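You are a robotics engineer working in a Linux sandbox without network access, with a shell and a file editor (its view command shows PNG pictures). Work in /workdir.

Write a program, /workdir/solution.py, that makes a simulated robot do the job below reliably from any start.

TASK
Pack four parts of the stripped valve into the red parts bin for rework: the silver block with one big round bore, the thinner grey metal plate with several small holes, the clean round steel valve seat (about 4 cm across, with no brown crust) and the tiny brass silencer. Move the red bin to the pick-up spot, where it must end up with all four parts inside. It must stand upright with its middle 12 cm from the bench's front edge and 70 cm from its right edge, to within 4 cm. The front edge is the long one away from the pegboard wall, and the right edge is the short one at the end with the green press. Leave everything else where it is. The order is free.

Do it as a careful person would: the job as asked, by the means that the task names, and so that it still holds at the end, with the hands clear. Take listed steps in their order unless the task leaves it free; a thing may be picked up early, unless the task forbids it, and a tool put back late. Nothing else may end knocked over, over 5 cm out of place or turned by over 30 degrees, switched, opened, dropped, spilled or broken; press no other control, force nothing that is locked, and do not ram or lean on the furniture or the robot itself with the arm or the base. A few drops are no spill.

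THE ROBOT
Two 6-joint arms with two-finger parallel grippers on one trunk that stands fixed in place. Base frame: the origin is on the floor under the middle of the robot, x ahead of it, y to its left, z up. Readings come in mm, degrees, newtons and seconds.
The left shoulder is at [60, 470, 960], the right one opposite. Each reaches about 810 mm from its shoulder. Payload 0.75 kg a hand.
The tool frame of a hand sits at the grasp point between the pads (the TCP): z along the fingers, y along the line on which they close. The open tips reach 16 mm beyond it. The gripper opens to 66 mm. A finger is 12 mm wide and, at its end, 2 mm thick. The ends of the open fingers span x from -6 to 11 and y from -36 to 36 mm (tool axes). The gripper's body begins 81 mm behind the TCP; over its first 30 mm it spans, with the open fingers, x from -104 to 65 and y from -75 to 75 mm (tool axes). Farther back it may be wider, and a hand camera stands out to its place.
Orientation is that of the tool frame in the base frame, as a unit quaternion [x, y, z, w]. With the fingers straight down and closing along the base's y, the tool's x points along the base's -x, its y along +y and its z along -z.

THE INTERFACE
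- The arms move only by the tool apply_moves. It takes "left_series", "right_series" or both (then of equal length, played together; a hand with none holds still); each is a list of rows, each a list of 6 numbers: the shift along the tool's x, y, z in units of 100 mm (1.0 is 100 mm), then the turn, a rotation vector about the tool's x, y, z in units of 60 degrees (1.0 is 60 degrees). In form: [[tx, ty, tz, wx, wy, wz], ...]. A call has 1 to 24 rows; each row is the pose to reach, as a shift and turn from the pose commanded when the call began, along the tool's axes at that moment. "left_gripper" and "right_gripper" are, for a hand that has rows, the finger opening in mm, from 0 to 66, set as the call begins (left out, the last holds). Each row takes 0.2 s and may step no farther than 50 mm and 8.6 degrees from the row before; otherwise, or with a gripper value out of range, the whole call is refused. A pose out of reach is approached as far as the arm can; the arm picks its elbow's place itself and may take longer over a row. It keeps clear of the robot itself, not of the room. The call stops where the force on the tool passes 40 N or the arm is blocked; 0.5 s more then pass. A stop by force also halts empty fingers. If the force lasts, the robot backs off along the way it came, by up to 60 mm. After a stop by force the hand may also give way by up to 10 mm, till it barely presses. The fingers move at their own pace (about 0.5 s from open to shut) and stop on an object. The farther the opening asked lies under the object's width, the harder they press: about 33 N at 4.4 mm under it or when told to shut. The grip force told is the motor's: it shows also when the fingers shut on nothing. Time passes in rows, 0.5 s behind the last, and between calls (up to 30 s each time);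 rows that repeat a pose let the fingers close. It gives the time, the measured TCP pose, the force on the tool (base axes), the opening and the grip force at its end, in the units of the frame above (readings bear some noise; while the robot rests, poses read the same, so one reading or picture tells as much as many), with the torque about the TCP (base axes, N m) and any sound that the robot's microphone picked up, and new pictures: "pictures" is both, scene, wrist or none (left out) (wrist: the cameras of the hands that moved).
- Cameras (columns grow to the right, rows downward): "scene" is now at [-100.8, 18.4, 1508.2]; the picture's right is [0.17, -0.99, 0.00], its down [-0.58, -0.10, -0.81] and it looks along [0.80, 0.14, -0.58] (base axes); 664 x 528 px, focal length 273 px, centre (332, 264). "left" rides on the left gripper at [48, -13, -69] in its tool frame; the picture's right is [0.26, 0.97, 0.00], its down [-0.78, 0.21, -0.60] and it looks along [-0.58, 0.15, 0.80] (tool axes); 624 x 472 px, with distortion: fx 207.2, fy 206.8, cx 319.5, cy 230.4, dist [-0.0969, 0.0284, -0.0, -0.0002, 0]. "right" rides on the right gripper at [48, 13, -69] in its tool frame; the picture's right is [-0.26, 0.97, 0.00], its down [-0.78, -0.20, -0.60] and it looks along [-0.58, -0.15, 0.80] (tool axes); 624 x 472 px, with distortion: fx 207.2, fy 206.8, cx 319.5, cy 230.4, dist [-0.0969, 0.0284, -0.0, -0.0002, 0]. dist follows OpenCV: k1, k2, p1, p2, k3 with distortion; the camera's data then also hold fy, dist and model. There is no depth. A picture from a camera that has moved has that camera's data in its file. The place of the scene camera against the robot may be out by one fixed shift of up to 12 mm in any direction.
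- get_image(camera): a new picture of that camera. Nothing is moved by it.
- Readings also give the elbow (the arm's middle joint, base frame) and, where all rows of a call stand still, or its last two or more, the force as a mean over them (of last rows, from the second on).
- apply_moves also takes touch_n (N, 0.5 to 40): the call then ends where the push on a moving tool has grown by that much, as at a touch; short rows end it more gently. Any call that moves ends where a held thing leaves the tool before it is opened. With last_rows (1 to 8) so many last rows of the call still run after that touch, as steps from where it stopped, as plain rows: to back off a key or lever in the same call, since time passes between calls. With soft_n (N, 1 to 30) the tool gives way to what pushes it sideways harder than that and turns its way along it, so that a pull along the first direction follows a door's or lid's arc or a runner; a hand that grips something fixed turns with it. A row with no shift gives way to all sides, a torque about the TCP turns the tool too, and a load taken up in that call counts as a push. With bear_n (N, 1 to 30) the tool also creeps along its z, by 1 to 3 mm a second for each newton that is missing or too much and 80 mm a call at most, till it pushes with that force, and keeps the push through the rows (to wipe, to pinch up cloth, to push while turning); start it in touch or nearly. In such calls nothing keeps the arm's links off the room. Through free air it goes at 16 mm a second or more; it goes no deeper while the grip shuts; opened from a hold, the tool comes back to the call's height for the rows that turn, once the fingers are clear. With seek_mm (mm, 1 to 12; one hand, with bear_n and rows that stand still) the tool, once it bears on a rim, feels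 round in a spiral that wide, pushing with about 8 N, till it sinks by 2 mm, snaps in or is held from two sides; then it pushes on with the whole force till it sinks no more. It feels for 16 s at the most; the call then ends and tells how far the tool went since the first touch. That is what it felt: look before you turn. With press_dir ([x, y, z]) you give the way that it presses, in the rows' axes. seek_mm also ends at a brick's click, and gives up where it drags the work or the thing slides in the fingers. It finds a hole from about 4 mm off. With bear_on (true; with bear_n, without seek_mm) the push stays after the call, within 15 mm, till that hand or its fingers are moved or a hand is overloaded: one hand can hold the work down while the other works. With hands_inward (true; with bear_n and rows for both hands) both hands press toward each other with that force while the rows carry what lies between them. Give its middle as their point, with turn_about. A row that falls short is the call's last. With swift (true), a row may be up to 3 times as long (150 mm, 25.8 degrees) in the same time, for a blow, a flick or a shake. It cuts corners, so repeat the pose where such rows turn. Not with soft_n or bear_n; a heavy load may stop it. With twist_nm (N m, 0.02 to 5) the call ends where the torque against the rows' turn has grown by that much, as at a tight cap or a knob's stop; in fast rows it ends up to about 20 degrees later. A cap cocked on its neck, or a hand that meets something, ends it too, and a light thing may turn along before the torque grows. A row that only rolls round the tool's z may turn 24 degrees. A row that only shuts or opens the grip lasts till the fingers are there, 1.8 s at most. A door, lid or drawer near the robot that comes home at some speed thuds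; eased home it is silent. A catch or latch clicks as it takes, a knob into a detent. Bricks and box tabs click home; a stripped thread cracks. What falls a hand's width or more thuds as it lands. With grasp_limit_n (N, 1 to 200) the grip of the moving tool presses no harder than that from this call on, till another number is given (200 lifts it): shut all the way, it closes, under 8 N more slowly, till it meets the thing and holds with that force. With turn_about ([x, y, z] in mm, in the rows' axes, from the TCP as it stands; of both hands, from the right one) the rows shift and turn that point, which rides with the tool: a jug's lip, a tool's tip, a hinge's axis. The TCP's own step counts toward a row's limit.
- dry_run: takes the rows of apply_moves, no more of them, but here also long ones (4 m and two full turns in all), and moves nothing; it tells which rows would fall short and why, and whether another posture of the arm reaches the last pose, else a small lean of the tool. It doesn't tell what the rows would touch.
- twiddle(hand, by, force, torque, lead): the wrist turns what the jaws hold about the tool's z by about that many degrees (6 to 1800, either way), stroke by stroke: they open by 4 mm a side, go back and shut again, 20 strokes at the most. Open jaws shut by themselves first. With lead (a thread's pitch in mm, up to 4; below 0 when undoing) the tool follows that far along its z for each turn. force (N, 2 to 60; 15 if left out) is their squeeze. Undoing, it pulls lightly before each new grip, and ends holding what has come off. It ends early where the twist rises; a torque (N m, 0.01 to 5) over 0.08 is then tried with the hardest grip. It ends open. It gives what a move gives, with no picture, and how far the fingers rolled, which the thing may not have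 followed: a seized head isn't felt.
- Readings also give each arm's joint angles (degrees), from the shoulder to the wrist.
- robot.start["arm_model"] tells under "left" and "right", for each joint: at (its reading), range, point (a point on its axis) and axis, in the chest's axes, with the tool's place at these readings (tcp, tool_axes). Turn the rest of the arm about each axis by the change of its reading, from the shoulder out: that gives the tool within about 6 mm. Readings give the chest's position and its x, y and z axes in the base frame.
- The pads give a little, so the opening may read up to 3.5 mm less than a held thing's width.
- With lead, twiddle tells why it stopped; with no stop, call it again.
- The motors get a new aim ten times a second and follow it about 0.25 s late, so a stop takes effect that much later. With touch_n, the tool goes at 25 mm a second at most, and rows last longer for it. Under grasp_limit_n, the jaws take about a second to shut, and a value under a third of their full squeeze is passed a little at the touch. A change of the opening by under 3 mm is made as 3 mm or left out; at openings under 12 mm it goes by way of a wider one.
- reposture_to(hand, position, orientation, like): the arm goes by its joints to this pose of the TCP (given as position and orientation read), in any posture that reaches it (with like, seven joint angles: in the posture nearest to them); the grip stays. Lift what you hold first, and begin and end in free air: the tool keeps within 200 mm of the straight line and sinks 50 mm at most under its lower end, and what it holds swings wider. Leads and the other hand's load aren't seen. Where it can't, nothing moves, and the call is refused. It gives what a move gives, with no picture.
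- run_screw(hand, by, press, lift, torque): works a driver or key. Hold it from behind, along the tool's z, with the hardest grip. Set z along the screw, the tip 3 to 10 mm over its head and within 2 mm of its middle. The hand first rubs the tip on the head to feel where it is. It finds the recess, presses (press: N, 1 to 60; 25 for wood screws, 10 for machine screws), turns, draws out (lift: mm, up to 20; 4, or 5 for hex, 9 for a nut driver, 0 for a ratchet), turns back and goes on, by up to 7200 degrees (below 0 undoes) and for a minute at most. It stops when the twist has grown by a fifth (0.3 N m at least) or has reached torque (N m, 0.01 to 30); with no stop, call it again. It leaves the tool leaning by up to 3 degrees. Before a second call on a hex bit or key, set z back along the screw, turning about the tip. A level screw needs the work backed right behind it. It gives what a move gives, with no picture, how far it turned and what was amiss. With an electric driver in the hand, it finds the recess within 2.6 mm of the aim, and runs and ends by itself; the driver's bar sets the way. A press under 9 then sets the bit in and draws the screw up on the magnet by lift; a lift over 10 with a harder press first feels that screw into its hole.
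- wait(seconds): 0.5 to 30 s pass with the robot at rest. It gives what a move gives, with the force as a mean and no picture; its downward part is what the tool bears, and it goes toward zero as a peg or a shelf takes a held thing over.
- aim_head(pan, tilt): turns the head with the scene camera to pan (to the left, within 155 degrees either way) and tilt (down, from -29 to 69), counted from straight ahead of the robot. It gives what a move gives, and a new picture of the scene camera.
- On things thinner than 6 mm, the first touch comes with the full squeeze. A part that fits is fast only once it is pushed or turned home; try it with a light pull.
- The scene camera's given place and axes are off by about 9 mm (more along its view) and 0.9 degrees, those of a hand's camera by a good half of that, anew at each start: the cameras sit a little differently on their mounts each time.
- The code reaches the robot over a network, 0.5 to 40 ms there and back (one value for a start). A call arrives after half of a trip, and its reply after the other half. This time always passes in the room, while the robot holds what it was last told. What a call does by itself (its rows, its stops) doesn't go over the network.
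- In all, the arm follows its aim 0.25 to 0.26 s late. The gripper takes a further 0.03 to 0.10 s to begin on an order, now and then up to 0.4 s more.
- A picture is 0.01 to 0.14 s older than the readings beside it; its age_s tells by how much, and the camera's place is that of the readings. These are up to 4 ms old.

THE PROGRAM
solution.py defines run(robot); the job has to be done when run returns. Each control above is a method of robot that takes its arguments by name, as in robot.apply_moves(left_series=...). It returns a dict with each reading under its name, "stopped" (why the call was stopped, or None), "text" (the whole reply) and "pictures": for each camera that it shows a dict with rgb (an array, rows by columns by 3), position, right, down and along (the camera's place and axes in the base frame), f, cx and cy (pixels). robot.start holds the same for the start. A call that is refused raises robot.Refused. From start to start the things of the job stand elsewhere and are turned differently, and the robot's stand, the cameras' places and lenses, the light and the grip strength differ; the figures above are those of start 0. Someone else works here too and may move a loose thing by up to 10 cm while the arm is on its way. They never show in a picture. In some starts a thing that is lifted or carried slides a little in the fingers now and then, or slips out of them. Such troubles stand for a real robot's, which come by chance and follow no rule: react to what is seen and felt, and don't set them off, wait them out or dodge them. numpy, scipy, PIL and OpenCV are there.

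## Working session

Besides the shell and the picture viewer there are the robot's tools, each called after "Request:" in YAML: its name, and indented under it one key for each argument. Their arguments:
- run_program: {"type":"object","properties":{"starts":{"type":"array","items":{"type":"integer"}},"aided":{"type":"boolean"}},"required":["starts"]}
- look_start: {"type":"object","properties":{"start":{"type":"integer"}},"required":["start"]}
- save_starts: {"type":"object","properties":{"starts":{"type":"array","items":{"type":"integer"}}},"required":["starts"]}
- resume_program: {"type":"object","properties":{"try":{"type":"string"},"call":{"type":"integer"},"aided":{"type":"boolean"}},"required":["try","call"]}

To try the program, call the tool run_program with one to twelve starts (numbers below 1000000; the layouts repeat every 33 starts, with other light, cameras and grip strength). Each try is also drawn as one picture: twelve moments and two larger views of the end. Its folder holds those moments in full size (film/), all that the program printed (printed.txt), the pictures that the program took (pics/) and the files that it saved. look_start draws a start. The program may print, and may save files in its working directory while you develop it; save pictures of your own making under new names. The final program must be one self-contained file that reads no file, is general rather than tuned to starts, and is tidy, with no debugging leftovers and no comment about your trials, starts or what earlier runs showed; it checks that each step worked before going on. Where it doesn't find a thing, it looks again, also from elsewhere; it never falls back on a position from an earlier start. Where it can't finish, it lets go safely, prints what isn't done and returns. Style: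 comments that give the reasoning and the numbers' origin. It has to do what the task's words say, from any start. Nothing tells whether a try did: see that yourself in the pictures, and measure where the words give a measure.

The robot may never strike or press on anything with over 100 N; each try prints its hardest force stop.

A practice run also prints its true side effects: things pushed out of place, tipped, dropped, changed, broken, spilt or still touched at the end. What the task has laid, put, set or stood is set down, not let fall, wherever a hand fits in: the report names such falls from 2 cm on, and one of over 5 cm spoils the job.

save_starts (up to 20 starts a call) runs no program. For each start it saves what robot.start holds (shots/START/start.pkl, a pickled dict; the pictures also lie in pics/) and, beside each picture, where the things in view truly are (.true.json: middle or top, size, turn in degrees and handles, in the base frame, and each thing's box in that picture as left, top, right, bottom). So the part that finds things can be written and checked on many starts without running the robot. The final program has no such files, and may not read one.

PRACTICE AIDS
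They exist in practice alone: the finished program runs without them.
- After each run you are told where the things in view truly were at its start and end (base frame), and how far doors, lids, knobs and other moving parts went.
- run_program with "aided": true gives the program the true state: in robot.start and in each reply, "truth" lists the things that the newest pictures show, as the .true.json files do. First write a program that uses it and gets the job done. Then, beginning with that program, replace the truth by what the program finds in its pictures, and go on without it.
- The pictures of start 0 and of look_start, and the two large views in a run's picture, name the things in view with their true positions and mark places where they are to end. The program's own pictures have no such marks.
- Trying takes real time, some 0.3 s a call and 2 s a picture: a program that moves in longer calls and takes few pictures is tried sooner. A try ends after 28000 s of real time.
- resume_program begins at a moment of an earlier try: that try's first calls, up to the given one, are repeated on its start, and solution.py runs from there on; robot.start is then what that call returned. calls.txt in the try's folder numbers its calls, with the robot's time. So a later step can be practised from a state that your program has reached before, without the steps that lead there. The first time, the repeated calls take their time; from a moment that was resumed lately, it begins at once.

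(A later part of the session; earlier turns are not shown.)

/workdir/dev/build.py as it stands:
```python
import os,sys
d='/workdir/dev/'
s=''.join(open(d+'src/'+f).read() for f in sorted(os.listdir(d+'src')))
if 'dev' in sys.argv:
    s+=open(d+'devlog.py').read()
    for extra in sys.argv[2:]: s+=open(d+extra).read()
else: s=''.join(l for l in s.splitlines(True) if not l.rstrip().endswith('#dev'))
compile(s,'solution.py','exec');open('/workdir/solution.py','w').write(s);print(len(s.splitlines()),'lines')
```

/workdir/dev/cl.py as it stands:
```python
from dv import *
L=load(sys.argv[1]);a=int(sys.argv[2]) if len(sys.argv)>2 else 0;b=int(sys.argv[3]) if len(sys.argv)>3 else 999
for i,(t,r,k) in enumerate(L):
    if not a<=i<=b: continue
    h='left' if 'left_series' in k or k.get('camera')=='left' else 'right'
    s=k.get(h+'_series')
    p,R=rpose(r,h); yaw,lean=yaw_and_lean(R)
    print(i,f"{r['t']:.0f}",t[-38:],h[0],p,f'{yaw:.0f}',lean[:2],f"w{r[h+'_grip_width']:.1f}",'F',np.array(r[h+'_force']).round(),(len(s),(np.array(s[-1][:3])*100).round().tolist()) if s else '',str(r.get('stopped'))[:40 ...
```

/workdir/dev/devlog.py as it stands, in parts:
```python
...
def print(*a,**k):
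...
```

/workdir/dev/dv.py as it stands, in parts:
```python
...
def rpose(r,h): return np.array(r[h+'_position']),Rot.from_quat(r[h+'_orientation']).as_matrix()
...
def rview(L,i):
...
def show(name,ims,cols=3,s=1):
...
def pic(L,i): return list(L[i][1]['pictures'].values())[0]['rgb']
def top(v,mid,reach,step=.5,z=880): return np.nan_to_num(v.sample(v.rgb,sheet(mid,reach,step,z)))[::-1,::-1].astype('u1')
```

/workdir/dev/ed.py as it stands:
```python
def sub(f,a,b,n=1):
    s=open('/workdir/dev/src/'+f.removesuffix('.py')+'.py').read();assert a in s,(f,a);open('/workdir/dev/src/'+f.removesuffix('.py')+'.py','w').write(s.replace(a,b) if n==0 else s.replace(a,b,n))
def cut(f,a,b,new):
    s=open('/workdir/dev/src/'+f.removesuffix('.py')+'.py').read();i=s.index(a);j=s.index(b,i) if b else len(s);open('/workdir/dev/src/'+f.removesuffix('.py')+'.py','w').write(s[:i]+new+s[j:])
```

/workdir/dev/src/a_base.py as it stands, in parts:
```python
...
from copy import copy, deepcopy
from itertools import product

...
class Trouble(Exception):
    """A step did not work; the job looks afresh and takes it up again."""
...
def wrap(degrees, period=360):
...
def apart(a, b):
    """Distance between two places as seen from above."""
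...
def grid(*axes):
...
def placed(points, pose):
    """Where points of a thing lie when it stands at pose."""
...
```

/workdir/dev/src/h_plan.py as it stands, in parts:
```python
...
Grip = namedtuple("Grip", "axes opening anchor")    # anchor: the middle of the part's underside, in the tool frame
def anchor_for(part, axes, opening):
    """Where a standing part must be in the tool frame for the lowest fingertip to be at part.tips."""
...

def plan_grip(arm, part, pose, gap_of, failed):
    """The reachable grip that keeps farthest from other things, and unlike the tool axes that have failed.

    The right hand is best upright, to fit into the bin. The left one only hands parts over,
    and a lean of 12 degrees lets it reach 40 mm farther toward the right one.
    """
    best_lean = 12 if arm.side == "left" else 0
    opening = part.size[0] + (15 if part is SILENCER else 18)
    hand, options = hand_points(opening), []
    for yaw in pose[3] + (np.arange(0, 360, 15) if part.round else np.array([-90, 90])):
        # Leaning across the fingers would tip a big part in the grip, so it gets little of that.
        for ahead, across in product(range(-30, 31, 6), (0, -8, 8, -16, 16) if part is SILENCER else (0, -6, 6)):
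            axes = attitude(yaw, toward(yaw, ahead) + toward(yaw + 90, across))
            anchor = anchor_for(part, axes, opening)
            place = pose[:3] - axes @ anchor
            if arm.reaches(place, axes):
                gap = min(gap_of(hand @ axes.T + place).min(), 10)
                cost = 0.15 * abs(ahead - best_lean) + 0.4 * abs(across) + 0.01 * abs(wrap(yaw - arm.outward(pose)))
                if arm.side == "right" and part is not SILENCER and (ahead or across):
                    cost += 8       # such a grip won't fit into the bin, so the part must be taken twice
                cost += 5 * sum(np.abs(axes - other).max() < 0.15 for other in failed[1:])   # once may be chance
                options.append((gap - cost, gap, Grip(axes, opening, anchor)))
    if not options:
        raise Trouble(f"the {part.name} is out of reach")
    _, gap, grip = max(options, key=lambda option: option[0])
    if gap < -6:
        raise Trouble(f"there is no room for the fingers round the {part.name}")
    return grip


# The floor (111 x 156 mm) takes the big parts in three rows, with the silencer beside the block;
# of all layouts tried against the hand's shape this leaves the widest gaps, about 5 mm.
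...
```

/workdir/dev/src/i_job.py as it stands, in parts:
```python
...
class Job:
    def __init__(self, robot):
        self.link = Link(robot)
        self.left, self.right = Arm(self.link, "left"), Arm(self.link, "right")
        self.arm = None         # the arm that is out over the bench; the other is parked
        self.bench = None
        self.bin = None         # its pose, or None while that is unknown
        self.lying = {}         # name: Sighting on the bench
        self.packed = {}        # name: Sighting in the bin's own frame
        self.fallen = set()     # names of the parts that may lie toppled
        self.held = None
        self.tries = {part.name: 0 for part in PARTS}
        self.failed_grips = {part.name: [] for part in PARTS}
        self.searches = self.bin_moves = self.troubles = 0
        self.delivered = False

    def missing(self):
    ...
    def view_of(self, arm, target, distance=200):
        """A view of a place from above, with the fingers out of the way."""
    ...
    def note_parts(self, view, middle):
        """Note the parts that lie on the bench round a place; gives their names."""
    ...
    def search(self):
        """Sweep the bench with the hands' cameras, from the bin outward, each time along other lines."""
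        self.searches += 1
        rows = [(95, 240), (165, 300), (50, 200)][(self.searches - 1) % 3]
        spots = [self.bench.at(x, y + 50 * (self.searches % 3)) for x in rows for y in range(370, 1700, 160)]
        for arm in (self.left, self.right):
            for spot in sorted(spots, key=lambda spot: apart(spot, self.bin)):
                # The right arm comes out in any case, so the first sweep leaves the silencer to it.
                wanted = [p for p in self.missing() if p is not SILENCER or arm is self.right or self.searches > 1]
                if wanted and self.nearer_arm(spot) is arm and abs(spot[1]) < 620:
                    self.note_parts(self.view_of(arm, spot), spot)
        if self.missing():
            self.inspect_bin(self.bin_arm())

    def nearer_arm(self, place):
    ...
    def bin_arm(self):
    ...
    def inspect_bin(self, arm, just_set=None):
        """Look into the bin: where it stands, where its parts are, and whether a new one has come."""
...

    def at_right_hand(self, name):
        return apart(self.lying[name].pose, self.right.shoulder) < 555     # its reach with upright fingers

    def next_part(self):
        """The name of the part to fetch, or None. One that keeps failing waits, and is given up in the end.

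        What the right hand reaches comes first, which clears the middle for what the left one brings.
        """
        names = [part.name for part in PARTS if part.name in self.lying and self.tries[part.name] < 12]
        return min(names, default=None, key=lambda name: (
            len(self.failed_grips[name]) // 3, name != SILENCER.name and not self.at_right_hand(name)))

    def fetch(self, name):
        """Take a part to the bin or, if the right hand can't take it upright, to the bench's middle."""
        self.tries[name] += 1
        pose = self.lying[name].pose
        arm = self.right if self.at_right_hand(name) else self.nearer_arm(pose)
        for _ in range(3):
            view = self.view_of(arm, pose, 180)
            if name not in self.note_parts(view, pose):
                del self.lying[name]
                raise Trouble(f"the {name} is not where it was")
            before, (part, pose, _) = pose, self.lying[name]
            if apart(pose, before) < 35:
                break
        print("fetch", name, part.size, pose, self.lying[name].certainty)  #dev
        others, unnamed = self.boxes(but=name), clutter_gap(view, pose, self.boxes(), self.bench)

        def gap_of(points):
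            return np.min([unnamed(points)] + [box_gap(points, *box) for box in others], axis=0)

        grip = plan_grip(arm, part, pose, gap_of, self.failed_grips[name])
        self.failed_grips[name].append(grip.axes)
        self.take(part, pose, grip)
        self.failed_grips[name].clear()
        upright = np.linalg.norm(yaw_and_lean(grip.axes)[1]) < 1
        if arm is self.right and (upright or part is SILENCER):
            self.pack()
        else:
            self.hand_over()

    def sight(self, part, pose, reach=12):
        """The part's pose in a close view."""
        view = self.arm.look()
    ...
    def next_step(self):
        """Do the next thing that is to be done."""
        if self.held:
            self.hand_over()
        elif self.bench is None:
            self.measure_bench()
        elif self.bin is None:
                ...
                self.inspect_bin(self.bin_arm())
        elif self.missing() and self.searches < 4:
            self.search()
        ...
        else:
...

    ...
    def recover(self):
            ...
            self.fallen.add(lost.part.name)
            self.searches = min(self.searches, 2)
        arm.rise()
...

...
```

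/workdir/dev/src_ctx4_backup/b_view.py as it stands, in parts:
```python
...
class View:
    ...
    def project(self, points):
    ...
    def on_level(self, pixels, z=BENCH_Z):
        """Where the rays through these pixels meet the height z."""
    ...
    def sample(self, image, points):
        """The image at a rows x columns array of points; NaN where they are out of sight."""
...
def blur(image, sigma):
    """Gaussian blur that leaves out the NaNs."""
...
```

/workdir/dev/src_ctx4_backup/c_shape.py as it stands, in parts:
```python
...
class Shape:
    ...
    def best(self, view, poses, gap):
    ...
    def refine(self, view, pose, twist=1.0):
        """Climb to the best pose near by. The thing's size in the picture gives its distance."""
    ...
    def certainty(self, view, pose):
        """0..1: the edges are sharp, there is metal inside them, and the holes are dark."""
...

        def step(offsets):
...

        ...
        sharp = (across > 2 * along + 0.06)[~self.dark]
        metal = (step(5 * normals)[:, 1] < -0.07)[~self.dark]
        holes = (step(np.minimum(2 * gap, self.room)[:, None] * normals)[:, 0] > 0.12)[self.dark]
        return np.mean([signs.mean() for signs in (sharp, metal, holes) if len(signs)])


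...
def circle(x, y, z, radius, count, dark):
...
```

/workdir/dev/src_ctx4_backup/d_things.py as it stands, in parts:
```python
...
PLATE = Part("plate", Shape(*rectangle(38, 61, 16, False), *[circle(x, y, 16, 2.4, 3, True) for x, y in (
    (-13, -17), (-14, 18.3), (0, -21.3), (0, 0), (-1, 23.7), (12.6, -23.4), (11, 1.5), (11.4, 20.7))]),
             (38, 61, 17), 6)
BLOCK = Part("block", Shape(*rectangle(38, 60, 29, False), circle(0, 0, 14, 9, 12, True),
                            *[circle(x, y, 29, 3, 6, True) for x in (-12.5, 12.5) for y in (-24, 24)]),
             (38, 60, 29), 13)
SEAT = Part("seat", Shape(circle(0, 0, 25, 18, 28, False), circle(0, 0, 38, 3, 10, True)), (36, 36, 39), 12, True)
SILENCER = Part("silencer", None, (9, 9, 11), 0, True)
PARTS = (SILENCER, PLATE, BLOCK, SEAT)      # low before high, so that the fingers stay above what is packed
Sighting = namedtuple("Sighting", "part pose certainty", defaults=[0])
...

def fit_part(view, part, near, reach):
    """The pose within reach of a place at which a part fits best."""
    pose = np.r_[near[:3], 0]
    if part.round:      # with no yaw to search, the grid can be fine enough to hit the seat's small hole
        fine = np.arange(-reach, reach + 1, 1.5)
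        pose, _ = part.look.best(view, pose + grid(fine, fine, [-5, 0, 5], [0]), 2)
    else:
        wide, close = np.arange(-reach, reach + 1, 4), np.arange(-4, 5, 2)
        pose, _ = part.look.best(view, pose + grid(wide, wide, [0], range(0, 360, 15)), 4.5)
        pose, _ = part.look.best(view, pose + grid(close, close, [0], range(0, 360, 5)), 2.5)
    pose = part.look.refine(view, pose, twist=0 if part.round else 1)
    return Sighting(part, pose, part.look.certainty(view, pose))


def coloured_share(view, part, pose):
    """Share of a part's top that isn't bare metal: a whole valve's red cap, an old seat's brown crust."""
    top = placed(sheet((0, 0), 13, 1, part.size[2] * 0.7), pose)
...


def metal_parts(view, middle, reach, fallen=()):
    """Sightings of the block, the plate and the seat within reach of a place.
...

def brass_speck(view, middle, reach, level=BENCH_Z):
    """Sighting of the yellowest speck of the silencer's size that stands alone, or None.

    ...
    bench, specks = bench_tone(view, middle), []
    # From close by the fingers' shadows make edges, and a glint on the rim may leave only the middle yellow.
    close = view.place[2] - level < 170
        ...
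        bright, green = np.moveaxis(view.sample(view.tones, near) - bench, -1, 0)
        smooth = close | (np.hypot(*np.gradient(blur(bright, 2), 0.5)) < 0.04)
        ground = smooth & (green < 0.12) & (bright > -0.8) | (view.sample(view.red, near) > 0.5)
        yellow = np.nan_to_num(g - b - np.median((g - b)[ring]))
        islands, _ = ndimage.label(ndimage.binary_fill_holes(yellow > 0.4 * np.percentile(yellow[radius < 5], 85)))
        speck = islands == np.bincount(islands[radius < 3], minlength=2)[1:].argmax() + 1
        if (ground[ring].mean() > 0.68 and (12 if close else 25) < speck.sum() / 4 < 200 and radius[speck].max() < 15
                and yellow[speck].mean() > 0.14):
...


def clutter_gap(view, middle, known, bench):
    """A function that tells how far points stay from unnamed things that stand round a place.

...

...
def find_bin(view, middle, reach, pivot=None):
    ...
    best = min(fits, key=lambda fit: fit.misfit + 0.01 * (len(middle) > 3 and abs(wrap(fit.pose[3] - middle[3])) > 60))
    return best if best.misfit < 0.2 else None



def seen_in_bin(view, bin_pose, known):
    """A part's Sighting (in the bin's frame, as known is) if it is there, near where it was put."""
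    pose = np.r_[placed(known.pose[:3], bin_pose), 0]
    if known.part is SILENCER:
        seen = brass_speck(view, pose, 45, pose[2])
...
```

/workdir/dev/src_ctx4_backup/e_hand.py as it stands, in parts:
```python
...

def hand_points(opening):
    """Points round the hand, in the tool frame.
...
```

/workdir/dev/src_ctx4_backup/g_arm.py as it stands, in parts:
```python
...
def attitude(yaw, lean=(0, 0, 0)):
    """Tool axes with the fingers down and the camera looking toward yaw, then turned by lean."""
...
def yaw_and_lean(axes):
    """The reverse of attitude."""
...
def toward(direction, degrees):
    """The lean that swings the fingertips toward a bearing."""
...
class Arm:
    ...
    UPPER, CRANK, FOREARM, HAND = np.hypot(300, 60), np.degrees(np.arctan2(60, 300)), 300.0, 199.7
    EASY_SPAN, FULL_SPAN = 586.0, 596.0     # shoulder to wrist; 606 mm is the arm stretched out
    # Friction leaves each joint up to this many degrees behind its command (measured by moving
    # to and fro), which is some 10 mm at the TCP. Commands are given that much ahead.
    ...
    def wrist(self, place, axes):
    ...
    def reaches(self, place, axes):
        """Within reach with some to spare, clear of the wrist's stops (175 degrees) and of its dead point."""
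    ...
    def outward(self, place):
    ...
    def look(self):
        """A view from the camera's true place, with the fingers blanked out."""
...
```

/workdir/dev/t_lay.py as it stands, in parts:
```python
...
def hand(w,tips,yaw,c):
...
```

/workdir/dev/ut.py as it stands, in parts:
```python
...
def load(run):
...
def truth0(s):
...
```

View /workdir/v/a.png

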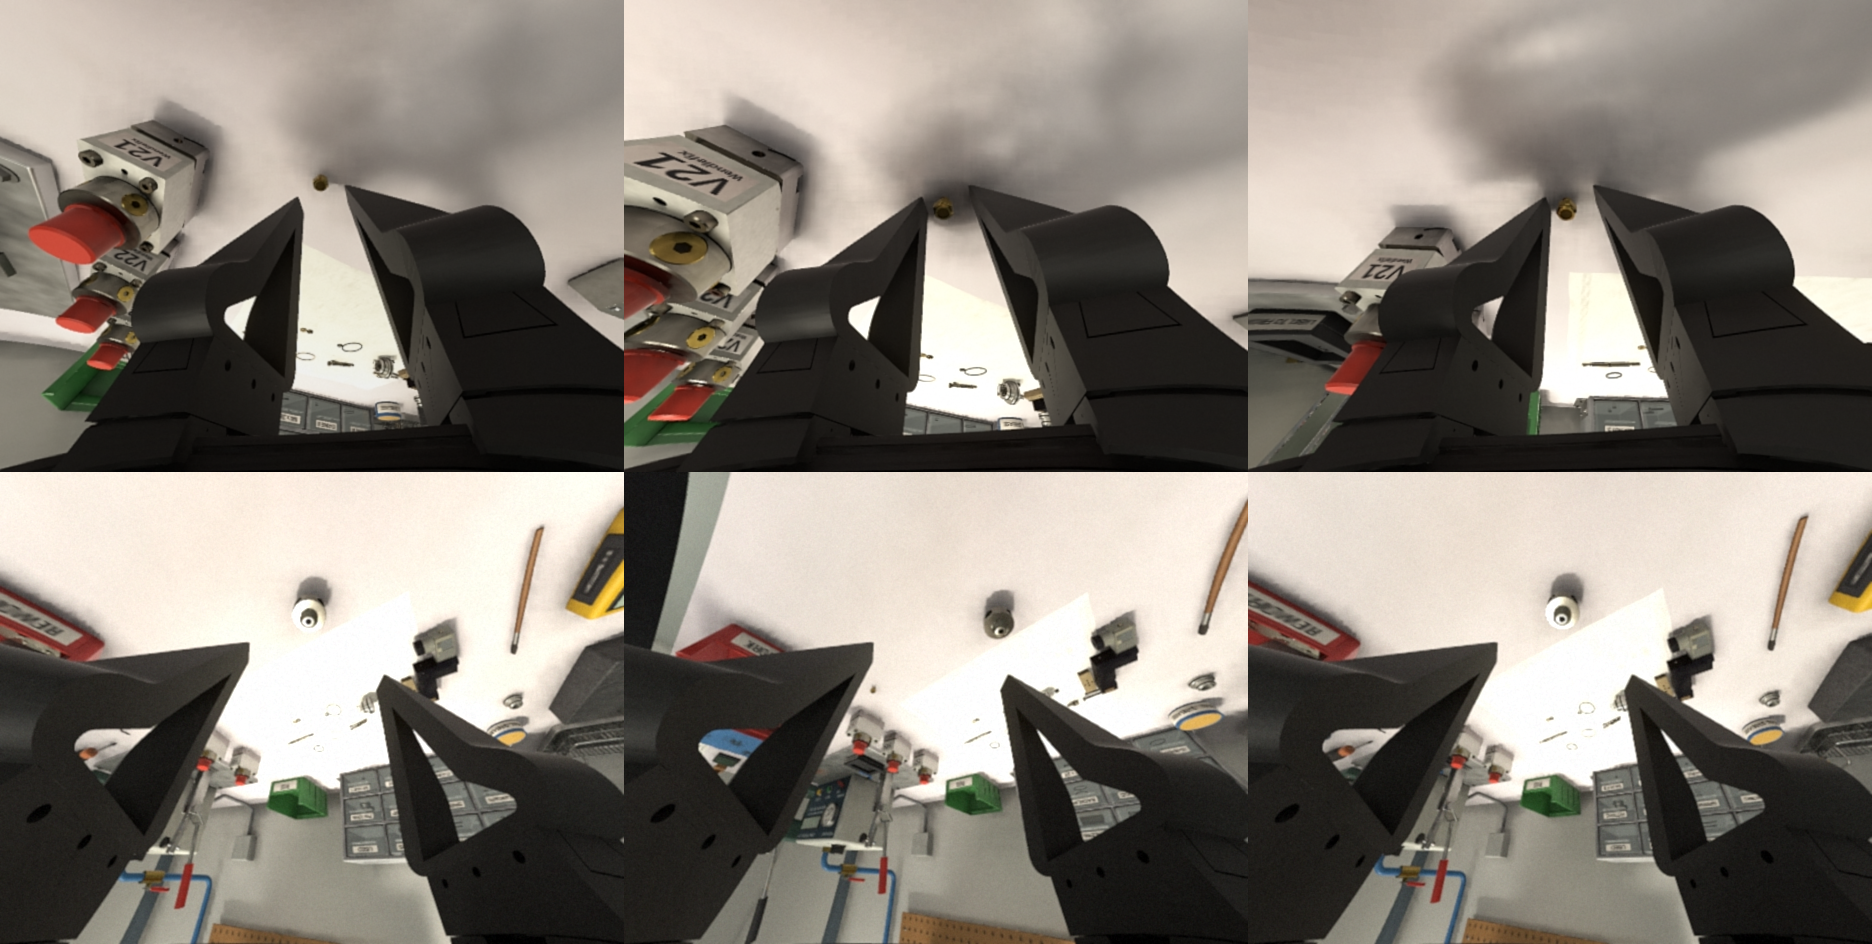

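```bash
cd /workdir/dev; python - <<'E'
from dv import *
import inspect
L=load('018_start17')
src=open('src/d_things.py').read()
a=src.index('def brass_speck');b=src.index('def clutter_gap')
exec(src[a:b].replace("        if (ground[ring]","        print(spot,ring.sum(),ground[ring].mean(),np.nanpercentile(bright[ring],[10,50,90]),np.nanpercentile(green[ring],[10,50,90])*10,speck.sum()/4,radius[speck].max(),yellow[speck].mean())\n        if (ground[ring]"),globals())
for i in (132,196,448,471):
    v=rview(L,i);print(i,brass_speck(v,np.array([496,-121,880.]),24,880))
ims=[]
for i in (384,390,388):
    v=rview(L,i);s=fit_part(v,SEAT,np.array([499,112,880.]),24);print(i,s.pose,s.certainty,[(x.part.name,x.pose,x.certainty) for x in metal_parts(v,np.array([499,112,880.]),100)])
    ims.append(top(v,np.array([499,112,0]),50,.25,905))
show('a',ims,3)
E
```

```text
[ 498. -123.  886.] 1259 0.5337569499602859 [-1.2 -0.8 -0.2] [-0.7 -0.4 -0.1] 84.75 6.324555320336759 0.47521955
132 None
[ 499. -123.  886.] 1277 0.586530931871574 [-1.  -0.6 -0.1] [-0.5 -0.1  0.1] 81.25 6.800735254367722 0.5226029
196 None
[ 497. -123.  886.] 1251 0.45323741007194246 [-1.1 -0.8 -0.6] [-0.6 -0.4 -0.2] 85.5 6.4031242374328485 0.46301547
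448 None
[ 500. -123.  886.] 1295 0.7644787644787645 [-0.9 -0.2 -0. ] [-0.3 -0.   0.2] 80.25 8.0156097709407 0.5847906
471 Sighting(part=Part(name='silencer', look=None, size=(9, 9, 11), tips=0, round=True), pose=array([ 498.4, -123.3,  880. ,    0. ]), certainty=np.float32(0.5847906))
384 [496.7 110.4 884.2   0. ] 0.6190476190476191 []
390 [497.3 110.  882.9   0. ] 0.6309523809523809 []
388 [498.8 111.  871.    0. ] 0.9642857142857143 [('seat', array([499.2, 110.9, 870.4,   0. ]), np.float64(0.9642857142857143))]
```

View /workdir/v/a.png

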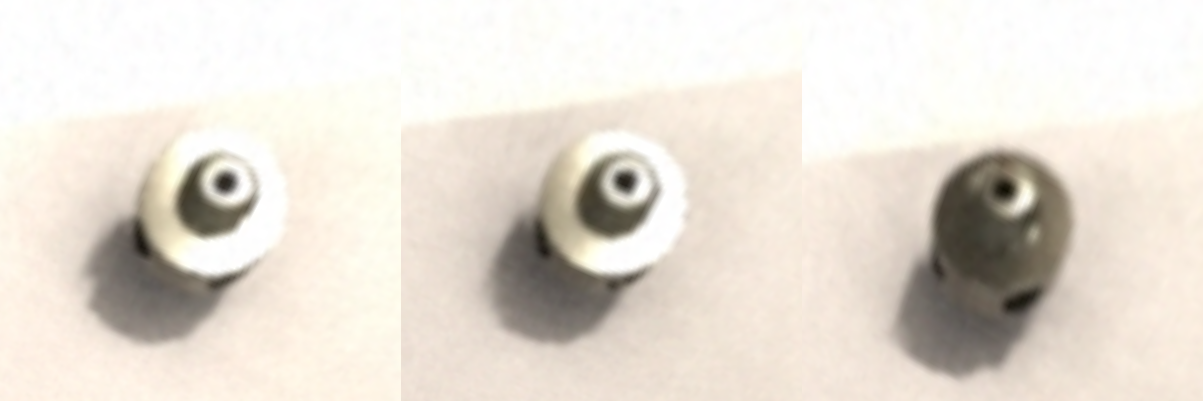

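```bash
cd /workdir/dev; python - <<'E'
from ed import *
sub('c_shape','''        metal = (step(5 * normals)[:, 1] < -0.07)[~self.dark]
''','''        darker, less_green = step(5 * normals).T    # outside against inside
        metal = ((less_green < -0.07) | (darker < -0.08))[~self.dark]   # a glint is white, but brighter than the bench
''')
sub('d_things','''        smooth = close | (np.hypot(*np.gradient(blur(bright, 2), 0.5)) < 0.04)
        ground = smooth & (green < 0.12) & (bright > -0.8) | (view.sample(view.red, near) > 0.5)
''','''        smooth = (np.hypot(*np.gradient(blur(bright, 2), 0.5)) < 0.04) & (bright > -0.8)
        ground = (close | smooth) & (green < 0.12) | (view.sample(view.red, near) > 0.5)
''')
sub('d_things',"From close by the fingers' shadows make edges, and","From close by the hand casts deep shadows with edges, and")
E
grep -h "sight [pbs][le][aoa]" ../runs/01[5-8]*/out.txt | awk '{print $3, $NF}' | sort | awk '{c[$1" "int($2*10)]++} END{for(k in c) print k, c[k]}' | sort | tr '\n' ';'; echo; grep "sight [pbs][le][aoa]" ../runs/01[5-8]*/out.txt | awk '$NF<0.74' | cut -c9-120
```

```text
block 0 1;block 4 1;block 6 2;block 7 12;block 8 54;block 9 84;plate 0 1;plate 10 10;plate 3 1;plate 7 3;plate 8 25;plate 9 110;seat 0 1;seat 10 7;seat 6 1;seat 7 10;seat 8 42;seat 9 92;
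016_start3/out.txt:[438] sight seat [-2.4 10.6 11.5  0. ] 0.02
016_start8/out.txt:[318] sight block [ 6.1 -1.2 -1.2 -0.2] 0.72
017_start12/out.txt:[305] sight block [-11.7 -18.8   5.2 156. ] 0.09
017_start14/out.txt:[322] sight block [  4.4   0.3  -2.  -11.4] 0.45
018_start18/out.txt:[216] sight plate [ -16.5  -19.2   -1.3 -192.6] 0.38
018_start19/out.txt:[397] sight seat [ 5.1 -2.8 -6.1  0. ] 0.63
018_start20/out.txt:[175] sight plate [  1.6 -25.5  -7.7 -15.8] 0.05
018_start20/out.txt:[296] sight block [ -1.1  -1.7   1.1 180.6] 0.66
018_start21/out.txt:[297] sight block [ -1.3  -0.6   1.2 360. ] 0.66
018_start23/out.txt:[268] sight block [-0.1 -0.   0.3 -0.2] 0.72
```

```bash
cd /workdir/dev; cat > t_sight.py <<'E'
from dv import *
# re-run certainty on the weakest sightings
cases=[('017_start14',322,BLOCK),('018_start19',397,SEAT),('018_start20',296,BLOCK),('018_start21',297,BLOCK),('016_start8',318,BLOCK),('018_start23',268,BLOCK)]
ims=[]
for run,i,part in cases:
    L=load(run);v=rview(L,i);r=L[i][1];h=L[i][2]['camera'];p,R=rpose(r,h)
    near=v.on_level(v.project(p+R@[2,0,30]),880+part.size[2]*.0); near=np.r_[(p+R[:,2]*(p[2]-895)/-R[2,2])[:2],880]
    s=fit_part(v,part,near,16);print(run,i,p,s.pose,round(s.certainty,2))
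    im=pic(L,i).copy()
    for u in v.project(placed(part.look.points,s.pose)): cv2.circle(im,tuple(np.rint(u).astype(int)),1,(0,255,0),-1)
    ims.append(im[40:330,150:490])
show('a',ims,3,1.5)
E
python t_sight.py
```

```text
017_start14 322 [373.2 128.4 916.1] [378.6 121.8 880.5 197.4] 0.47
018_start19 397 [494.  -12.6 897.8] [493.8  -4.9 872.5   0. ] 0.84
018_start20 296 [392.9  86.4 905.1] [391.8  83.6 876.  213.2] 0.68
018_start21 297 [321.  192.7 907.9] [319.2 191.2 879.5 268. ] 0.72
016_start8 318 [301.1  11.3 904.1] [307.6  10.4 878.8 504. ] 0.71
018_start23 268 [395.6 178.7 908.7] [394.4 178.2 878.5 211.4] 0.71
```

View /workdir/v/a.png

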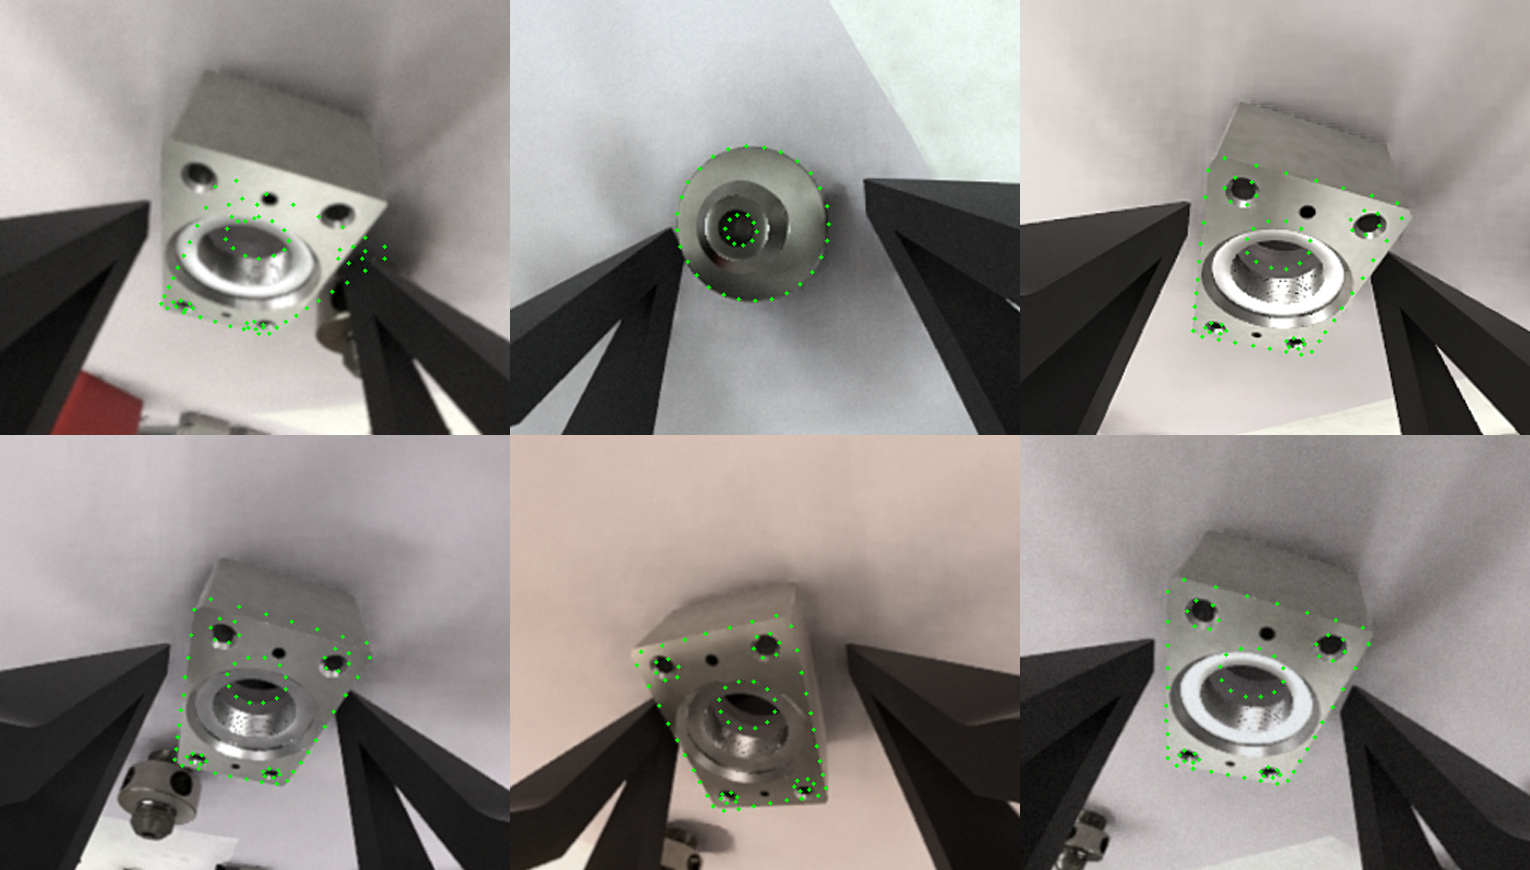

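```bash
cd /workdir/dev; python cl.py 017_start14 311 323; python - <<'E'
from dv import *
L=load('017_start14');v=rview(L,322);print(v.place)
for z in (870,875,880,885,890):
    a=np.arange(-14,15,2)
    q,sc=BLOCK.look.best(v,np.array([376,120,z,209.])+grid(a,a,[0],range(-15,16,3)),2.5)
    q=BLOCK.look.refine(v,q);print(z,q,round(sc,2),round(BLOCK.look.certainty(v,q),2))
E
```

```text
311 373 fetch/take/sight/look l [360. 149. 981.] -61 [-21.1 -11.6] w56.2 F [ 2. -2.  6.]  
312 374 fetch/take/move l [364.6 141.2 951.6] -61 [-20.9 -11.8] w56.2 F [ 2. -1.  7.] (2, [5.0, 0.0, 30.0]) 
313 374 fetch/take/sight/look l [364.6 141.2 951.6] -61 [-20.9 -11.8] w56.2 F [ 2. -1.  7.]  
314 375 fetch/take/move l [364.2 143.1 948.8] -61 [-20.9 -11.5] w56.2 F [ 2. -4.  6.] (2, [2.0, 2.0, -1.0]) 
315 376 fetch/take/creep l [363.8 140.7 942.5] -62 [-21.2 -11.4] w56.2 F [ 1. -1.  6.] (2, [0.0, -3.0, 8.0]) 
316 377 fetch/take/creep l [367.5 138.2 939.1] -61 [-21.  -11.5] w56.2 F [-9. 10. -1.] (2, [-8.0, 3.0, 1.0]) 
317 378 fetch/take/creep l [367.7 137.1 933.1] -61 [-21.  -11.9] w56.2 F [ 3. -1.  6.] (3, [7.0, -2.0, 8.0]) 
318 379 fetch/take/creep l [369.5 134.7 929.4] -61 [-21.1 -11.4] w56.2 F [-11.  10.   1.] (2, [-6.0, 4.0, 1.0]) 
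319 380 fetch/take/creep l [370.6 131.8 925.5] -61 [-21.1 -11.8] w56.2 F [-6.  9. -2.] (2, [2.0, -3.0, 6.0]) 
320 381 fetch/take/creep l [368.  133.  918.5] -61 [-21.  -11.5] w56.2 F [ 3. -1.  7.] (3, [7.0, -2.0, 7.0]) 
321 382 fetch/take/creep l [373.2 128.4 916.1] -61 [-21.  -11.6] w56.2 F [-11.  11.  -2.] (3, [-10.0, 3.0, 2.0]) 
322 382 fetch/take/sight/look l [373.2 128.4 916.1] -61 [-21.  -11.6] w56.2 F [-11.  11.  -2.]  
323 384 recover/rise/move l [ 372.8  128.1 1028.8] -61 [-20.9 -11. ] w56.2 F [-0.  0. -9.] (8, [-49.0, -1.0, -118.0]) 
[335.4 176.7 949.9]
870 [379.3 119.8 868.6 203.8] 0.42 0.51
875 [377.7 125.1 875.8 211. ] 0.43 0.5
880 [371.4 127.4 882.1 208.6] 0.42 0.73
885 [371.4 127.4 882.1 208.8] 0.52 0.74
890 [372.9 122.3 893.2 192.2] 0.33 0.17
```

```bash
cd /workdir/dev; python - <<'E'
from ed import *
cut('d_things','def fit_part(','def coloured_share','''def fit_part(view, part, near, reach):
    """Sighting of a part at the pose within reach of a place, or of its last pose, that fits best."""
    look, place = part.look, np.r_[near[:3], 0]
    wide, fine, close = np.arange(-reach, reach + 1, 4), np.arange(-reach, reach + 1, 1.5), np.arange(-4, 5, 2)
    if part.round:      # with no yaw to search, the grid can be fine enough to hit the seat's small hole
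        poses = [look.best(view, place + grid(fine, fine, [-5, 0, 5], [0]), 2)[0]]
    else:
        rough = look.best(view, place + grid(wide, wide, [0], range(0, 360, 15)), 4.5)[0]
        poses = [look.best(view, rough + grid(close, close, [0], range(0, 360, 5)), 2.5)[0]]
        if len(near) > 3:   # a close, slanting view needs the fine grid too, and a known yaw allows it
            poses.append(look.best(view, near + grid(fine, fine, [-4, 0, 4], [-4, 0, 4]), 2.5)[0])
    poses = [look.refine(view, pose, twist=0 if part.round else 1) for pose in poses]
    return max((Sighting(part, pose, look.certainty(view, pose)) for pose in poses), key=lambda seen: seen.certainty)


''')
sub('d_things','''    pose = np.r_[placed(known.pose[:3], bin_pose), 0]
''','''    pose = np.r_[placed(known.pose[:3], bin_pose), known.pose[3] + bin_pose[3]]
''')
sub('d_things','''    return best if best.misfit < 0.2 else None



''','''    return best if best.misfit < 0.2 else None


''')
sub('g_arm','''    EASY_SPAN, FULL_SPAN = 586.0, 596.0     # shoulder to wrist; 606 mm is the arm stretched out
''','''    # Shoulder to wrist. The arm is straight at 606 mm, but from 590 mm on the elbow's friction alone
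    # reads as the 40 N at which a move is stopped.
    EASY_SPAN, FULL_SPAN = 580.0, 586.0
''')
cut('h_plan','def plan_grip(','# The floor (111','''def grips(arm, part, pose):
    """(cost, Grip) of the grips that an arm reaches; a cost of 1 weighs like 1 mm less room for the hand.

    The right hand is best upright, to fit into the bin. The left one only hands parts over,
    and a lean of 12 degrees lets it reach 40 mm farther toward the right one.
    """
    best_lean = 12 if arm.side == "left" else 0
    opening = part.size[0] + (15 if part is SILENCER else 18)
    # Leaning across the fingers lifts one of them, which on the flat plate soon misses its side.
    sideways = (0, -8, 8, -16, 16) if part is SILENCER else (0, -6, 6, -12, 12) if part.size[2] > 20 else (0, -6, 6)
    for yaw in pose[3] + (np.arange(0, 360, 15) if part.round else np.array([-90, 90])):
        for ahead, across in product(range(-30, 37, 6), sideways):     # beyond these the hand's body is too low
            axes = attitude(yaw, toward(yaw, ahead) + toward(yaw + 90, across))
            anchor = anchor_for(part, axes, opening)
            if arm.reaches(pose[:3] - axes @ anchor, axes):
                cost = 0.15 * abs(ahead - best_lean) + 0.4 * abs(across) + 0.01 * abs(wrap(yaw - arm.outward(pose)))
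                if arm.side == "left" or (part is not SILENCER and (ahead or across)):
                    cost += 8       # this grip won't get it into the bin, so the part must be taken twice
                yield cost, Grip(axes, opening, anchor)


def plan_grip(arm, part, pose, gap_of, failed):
    """The grip that keeps farthest from other things, and is unlike the tool axes that have failed."""
    options = []
    for cost, grip in grips(arm, part, pose):
        gap = min(gap_of((hand_points(grip.opening) - grip.anchor) @ grip.axes.T + pose[:3]).min(), 10)
        cost += 5 * sum(np.abs(grip.axes - axes).max() < 0.15 for axes in failed[1:])     # once may be chance
        if gap > -6:    # the gaps are reckoned on the safe side by about that much
            options.append((gap - cost, grip))
    if not options:
        raise Trouble(f"there is no way to get the fingers round the {part.name}")
    return max(options, key=lambda option: option[0])[1]


''')
sub('e_hand','def hand_points(opening):','@lru_cache\ndef hand_points(opening):')
sub('a_base','from itertools import product','from functools import lru_cache\nfrom itertools import product')
sub('i_job','''        self.tries = {part.name: 0 for part in PARTS}
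        self.failed_grips = {part.name: [] for part in PARTS}
        self.searches = self.bin_moves = self.troubles = 0
''','''        self.setbacks = {part.name: 0 for part in PARTS}        # tries since the part was last in a hand
        self.failed_grips = {part.name: [] for part in PARTS}   # and their tool axes
        self.searches = self.vain_searches = self.bin_moves = self.troubles = 0
''')
sub('i_job','''        if self.missing():
            self.inspect_bin(self.bin_arm())
''','''        self.vain_searches = self.vain_searches + 1 if self.missing() else 0
        if self.missing():
            self.inspect_bin(self.bin_arm())
''')
sub('i_job','self.missing() and self.searches < 4','self.missing() and self.vain_searches < 4')
sub('i_job','self.searches = min(self.searches, 2)','self.vain_searches = 0')
cut('i_job','    def at_right_hand(self, name):','        print("fetch"','''    def next_part(self):
        """The name of the part to fetch, or None. One that keeps failing waits, and is given up in the end.

        What the right hand reaches upright (555 mm) comes first, which clears the middle for the left one.
        """
        def rank(name):
            far = apart(self.lying[name].pose, self.right.shoulder) > 555
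            return self.setbacks[name] // 3, far and name != SILENCER.name

        names = [part.name for part in PARTS if part.name in self.lying and self.setbacks[part.name] < 12]
        return min(names, key=rank, default=None)

    def arm_for(self, name):
        """The arm with the easiest grip on a part; at each fourth try the other one, if it reaches."""
        part, pose, _ = self.lying[name]
        costs = {arm: min((cost for cost, _ in grips(arm, part, pose)), default=np.inf) for arm in (self.left, self.right)}
        first, second = sorted(costs, key=lambda arm: (costs[arm] + 0.01 * apart(pose, arm.shoulder), apart(pose, arm.shoulder)))
        return second if self.setbacks[name] % 4 == 0 and costs[second] < np.inf else first

    def locate(self, arm, name):
        """A view from right above a part, which is noted afresh. A glint may hide it, but not from all sides."""
        for aside in np.array([(0, 0, 0), (0, 0, 0), (-60, 0, 0), (0, 70, 0), (0, -70, 0)])[1:]:
            before = self.lying[name].pose
            view = self.view_of(arm, before[:3] + aside, 180)
            if name in self.note_parts(view, before):
                pose = self.lying[name].pose
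                if apart(pose, before) > 35:
                    view = self.view_of(arm, pose, 180)
                    self.note_parts(view, pose)
                return view
        del self.lying[name]
        raise Trouble(f"the {name} is not where it was")

    def fetch(self, name):
        """Take a part to the bin or, if the right hand can't take it upright, to the bench's middle."""
        self.setbacks[name] += 1
        arm = self.arm_for(name)
        view = self.locate(arm, name)
        part, pose, _ = self.lying[name]
''')
sub('i_job','np.array([(0, 0, 0), (0, 0, 0), (-60, 0, 0), (0, 70, 0), (0, -70, 0)])[1:]','(0 * X, -60 * X, 70 * Y, -70 * Y)')
sub('i_job','''        self.failed_grips[name].clear()
''','''        self.setbacks[name], self.failed_grips[name] = 0, []
''')
E
cat > t_sight2.py <<'E'
from dv import *
import time
# all take/sight looks of the logged runs: certainty + shift against the truth-free previous estimate
for run,i,part,near in [('017_start14',322,BLOCK,[374,121.5,882,209.]),('018_start17',384,SEAT,[499,112,880,0.]),('018_start17',390,SEAT,[499,112,880,0.])]:
    L=load(run);v=rview(L,i);t=time.time();s=fit_part(v,part,np.array(near),12);print(run,i,s.pose,round(s.certainty,2),round(time.time()-t,2),[(x.part.name,round(x.certainty,2)) for x in metal_parts(v,np.array(near),100)])
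for i in (132,196,448,471): print(brass_speck(rview(L,i),np.array([496,-121,880.]),24,880).pose)
class R: start={}
J=Job(R)
for s in range(33):
    T=truth0(s);o=[]
    for p,n in ((PLATE,'manifold plate'),(BLOCK,'cylinder block'),(SEAT,'valve seat')):
        J.lying[p.name]=Sighting(p,np.r_[T[n]['centre'][:2],880,T[n]['yaw']]);J.setbacks[p.name]=1;a=J.arm_for(p.name)
        c,g=min(grips(a,p,J.lying[p.name].pose),key=lambda x:x[0]);o.append(f'{a.side[0]}{np.linalg.norm(yaw_and_lean(g.axes)[1]):.0f}')
    print(s,*o,end=' | ')
E
time python t_sight2.py; cat t_seat.py | head -30
```

```text
017_start14 322 [371.4 127.4 882.2 208.8] 0.74 0.08 []
018_start17 384 [496.7 110.4 884.2   0. ] 0.69 0.01 []
018_start17 390 [497.3 110.  882.9   0. ] 0.74 0.01 []
[ 498.  -122.8  880.     0. ]
[ 498.4 -122.9  880.     0. ]
[ 497.6 -122.9  880.     0. ]
[ 498.4 -123.3  880.     0. ]
0 l12 l12 l12 | 1 l12 l12 l12 | 2 l12 l12 l12 | 3 l12 l12 l12 | 4 l12 l12 l12 | 5 l12 l12 l12 | 6 l12 l12 l12 | 7 l12 l12 l12 | 8 l12 l12 l12 | 9 l12 l12 l12 | 10 l12 l12 l12 | 11 l12 l12 l12 | 12 l12 l12 l12 | 13 l12 l12 l12 | 14 l12 l12 l12 | 15 l12 l12 l12 | 16 l12 l12 l12 | 17 l12 l12 l12 | 18 l12 l12 l12 | 19 l12 l12 l24 | 20 l12 l12 l12 | 21 l12 l12 l12 | 22 l12 l12 l12 | 23 l12 l12 l18 | 24 l12 l12 l12 | 25 l12 l12 l12 | 26 l12 l12 l12 | 27 l12 l12 l12 | 28 l12 l12 l12 | 29 l12 l12 l12 | 30 l12 l12 l12 | 31 l12 l12 l12 | 32 l12 l12 l12 | from dv import *
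import pickle
def data():
    out=[]
    for d in sorted(glob.glob('/workdir/runs/*/out.txt')):
        run=d.split('/')[-2];idx=[];last=None
        for l in open(d):
            w=l.split()
            if len(w)>2 and w[1] in('sight','fetch'): last=w[2]
            if len(w)>2 and last=='seat' and w[1] in('sight','slid'): idx.append((int(w[0][1:-1]),w[1]))
        if not idx: continue
        L=load(run)
        for i,kind in idx:
            v=rview(L,i);r=L[i][1];h=L[i][2]['camera'];p,R=rpose(r,h)
            depth=28 if kind=='slid' else (p[2]-880)/-R[2,2]
            out.append((run,i,kind,v,np.r_[p+R@[2,0,depth],0]))
    return out
def draw(v,part,pose):
    c=v.project(placed([0,0,26],pose)).astype(int);s=3;im=cv2.resize(cv2.getRectSubPix(v.rgb.astype('u1'),(110,110),(c[0]+.5,c[1]+.5)),None,fx=s,fy=s,interpolation=cv2.INTER_CUBIC)
    for u in v.project(placed(part.look.points,pose)): cv2.circle(im,tuple(((u-c+54+.5)*s).astype(int)),1,(0,255,0),-1)
    return im
def fit2(view,part,near,reach):
    wide=np.arange(-reach,reach+1,1.5)
    pose,_=part.look.best(view,np.r_[near[:3],0]+grid(wide,wide,[-5,0,5],[0]),2)
    pose=part.look.refine(view,pose,0)
    return Sighting(part,pose,part.look.certainty(view,pose))
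if __name__=='__main__':
    D=data();ims=[]
    S2=SEAT._replace(look=Shape(circle(0,0,24,18,28,False),circle(0,0,39,3,12,True)))
    for run,i,kind,v,near in D:
real	0m13.305s
user	0m13.285s
sys	0m0.232s
```

```bash
cd /workdir/dev; python build.py dev
```

```text
1449 lines
```

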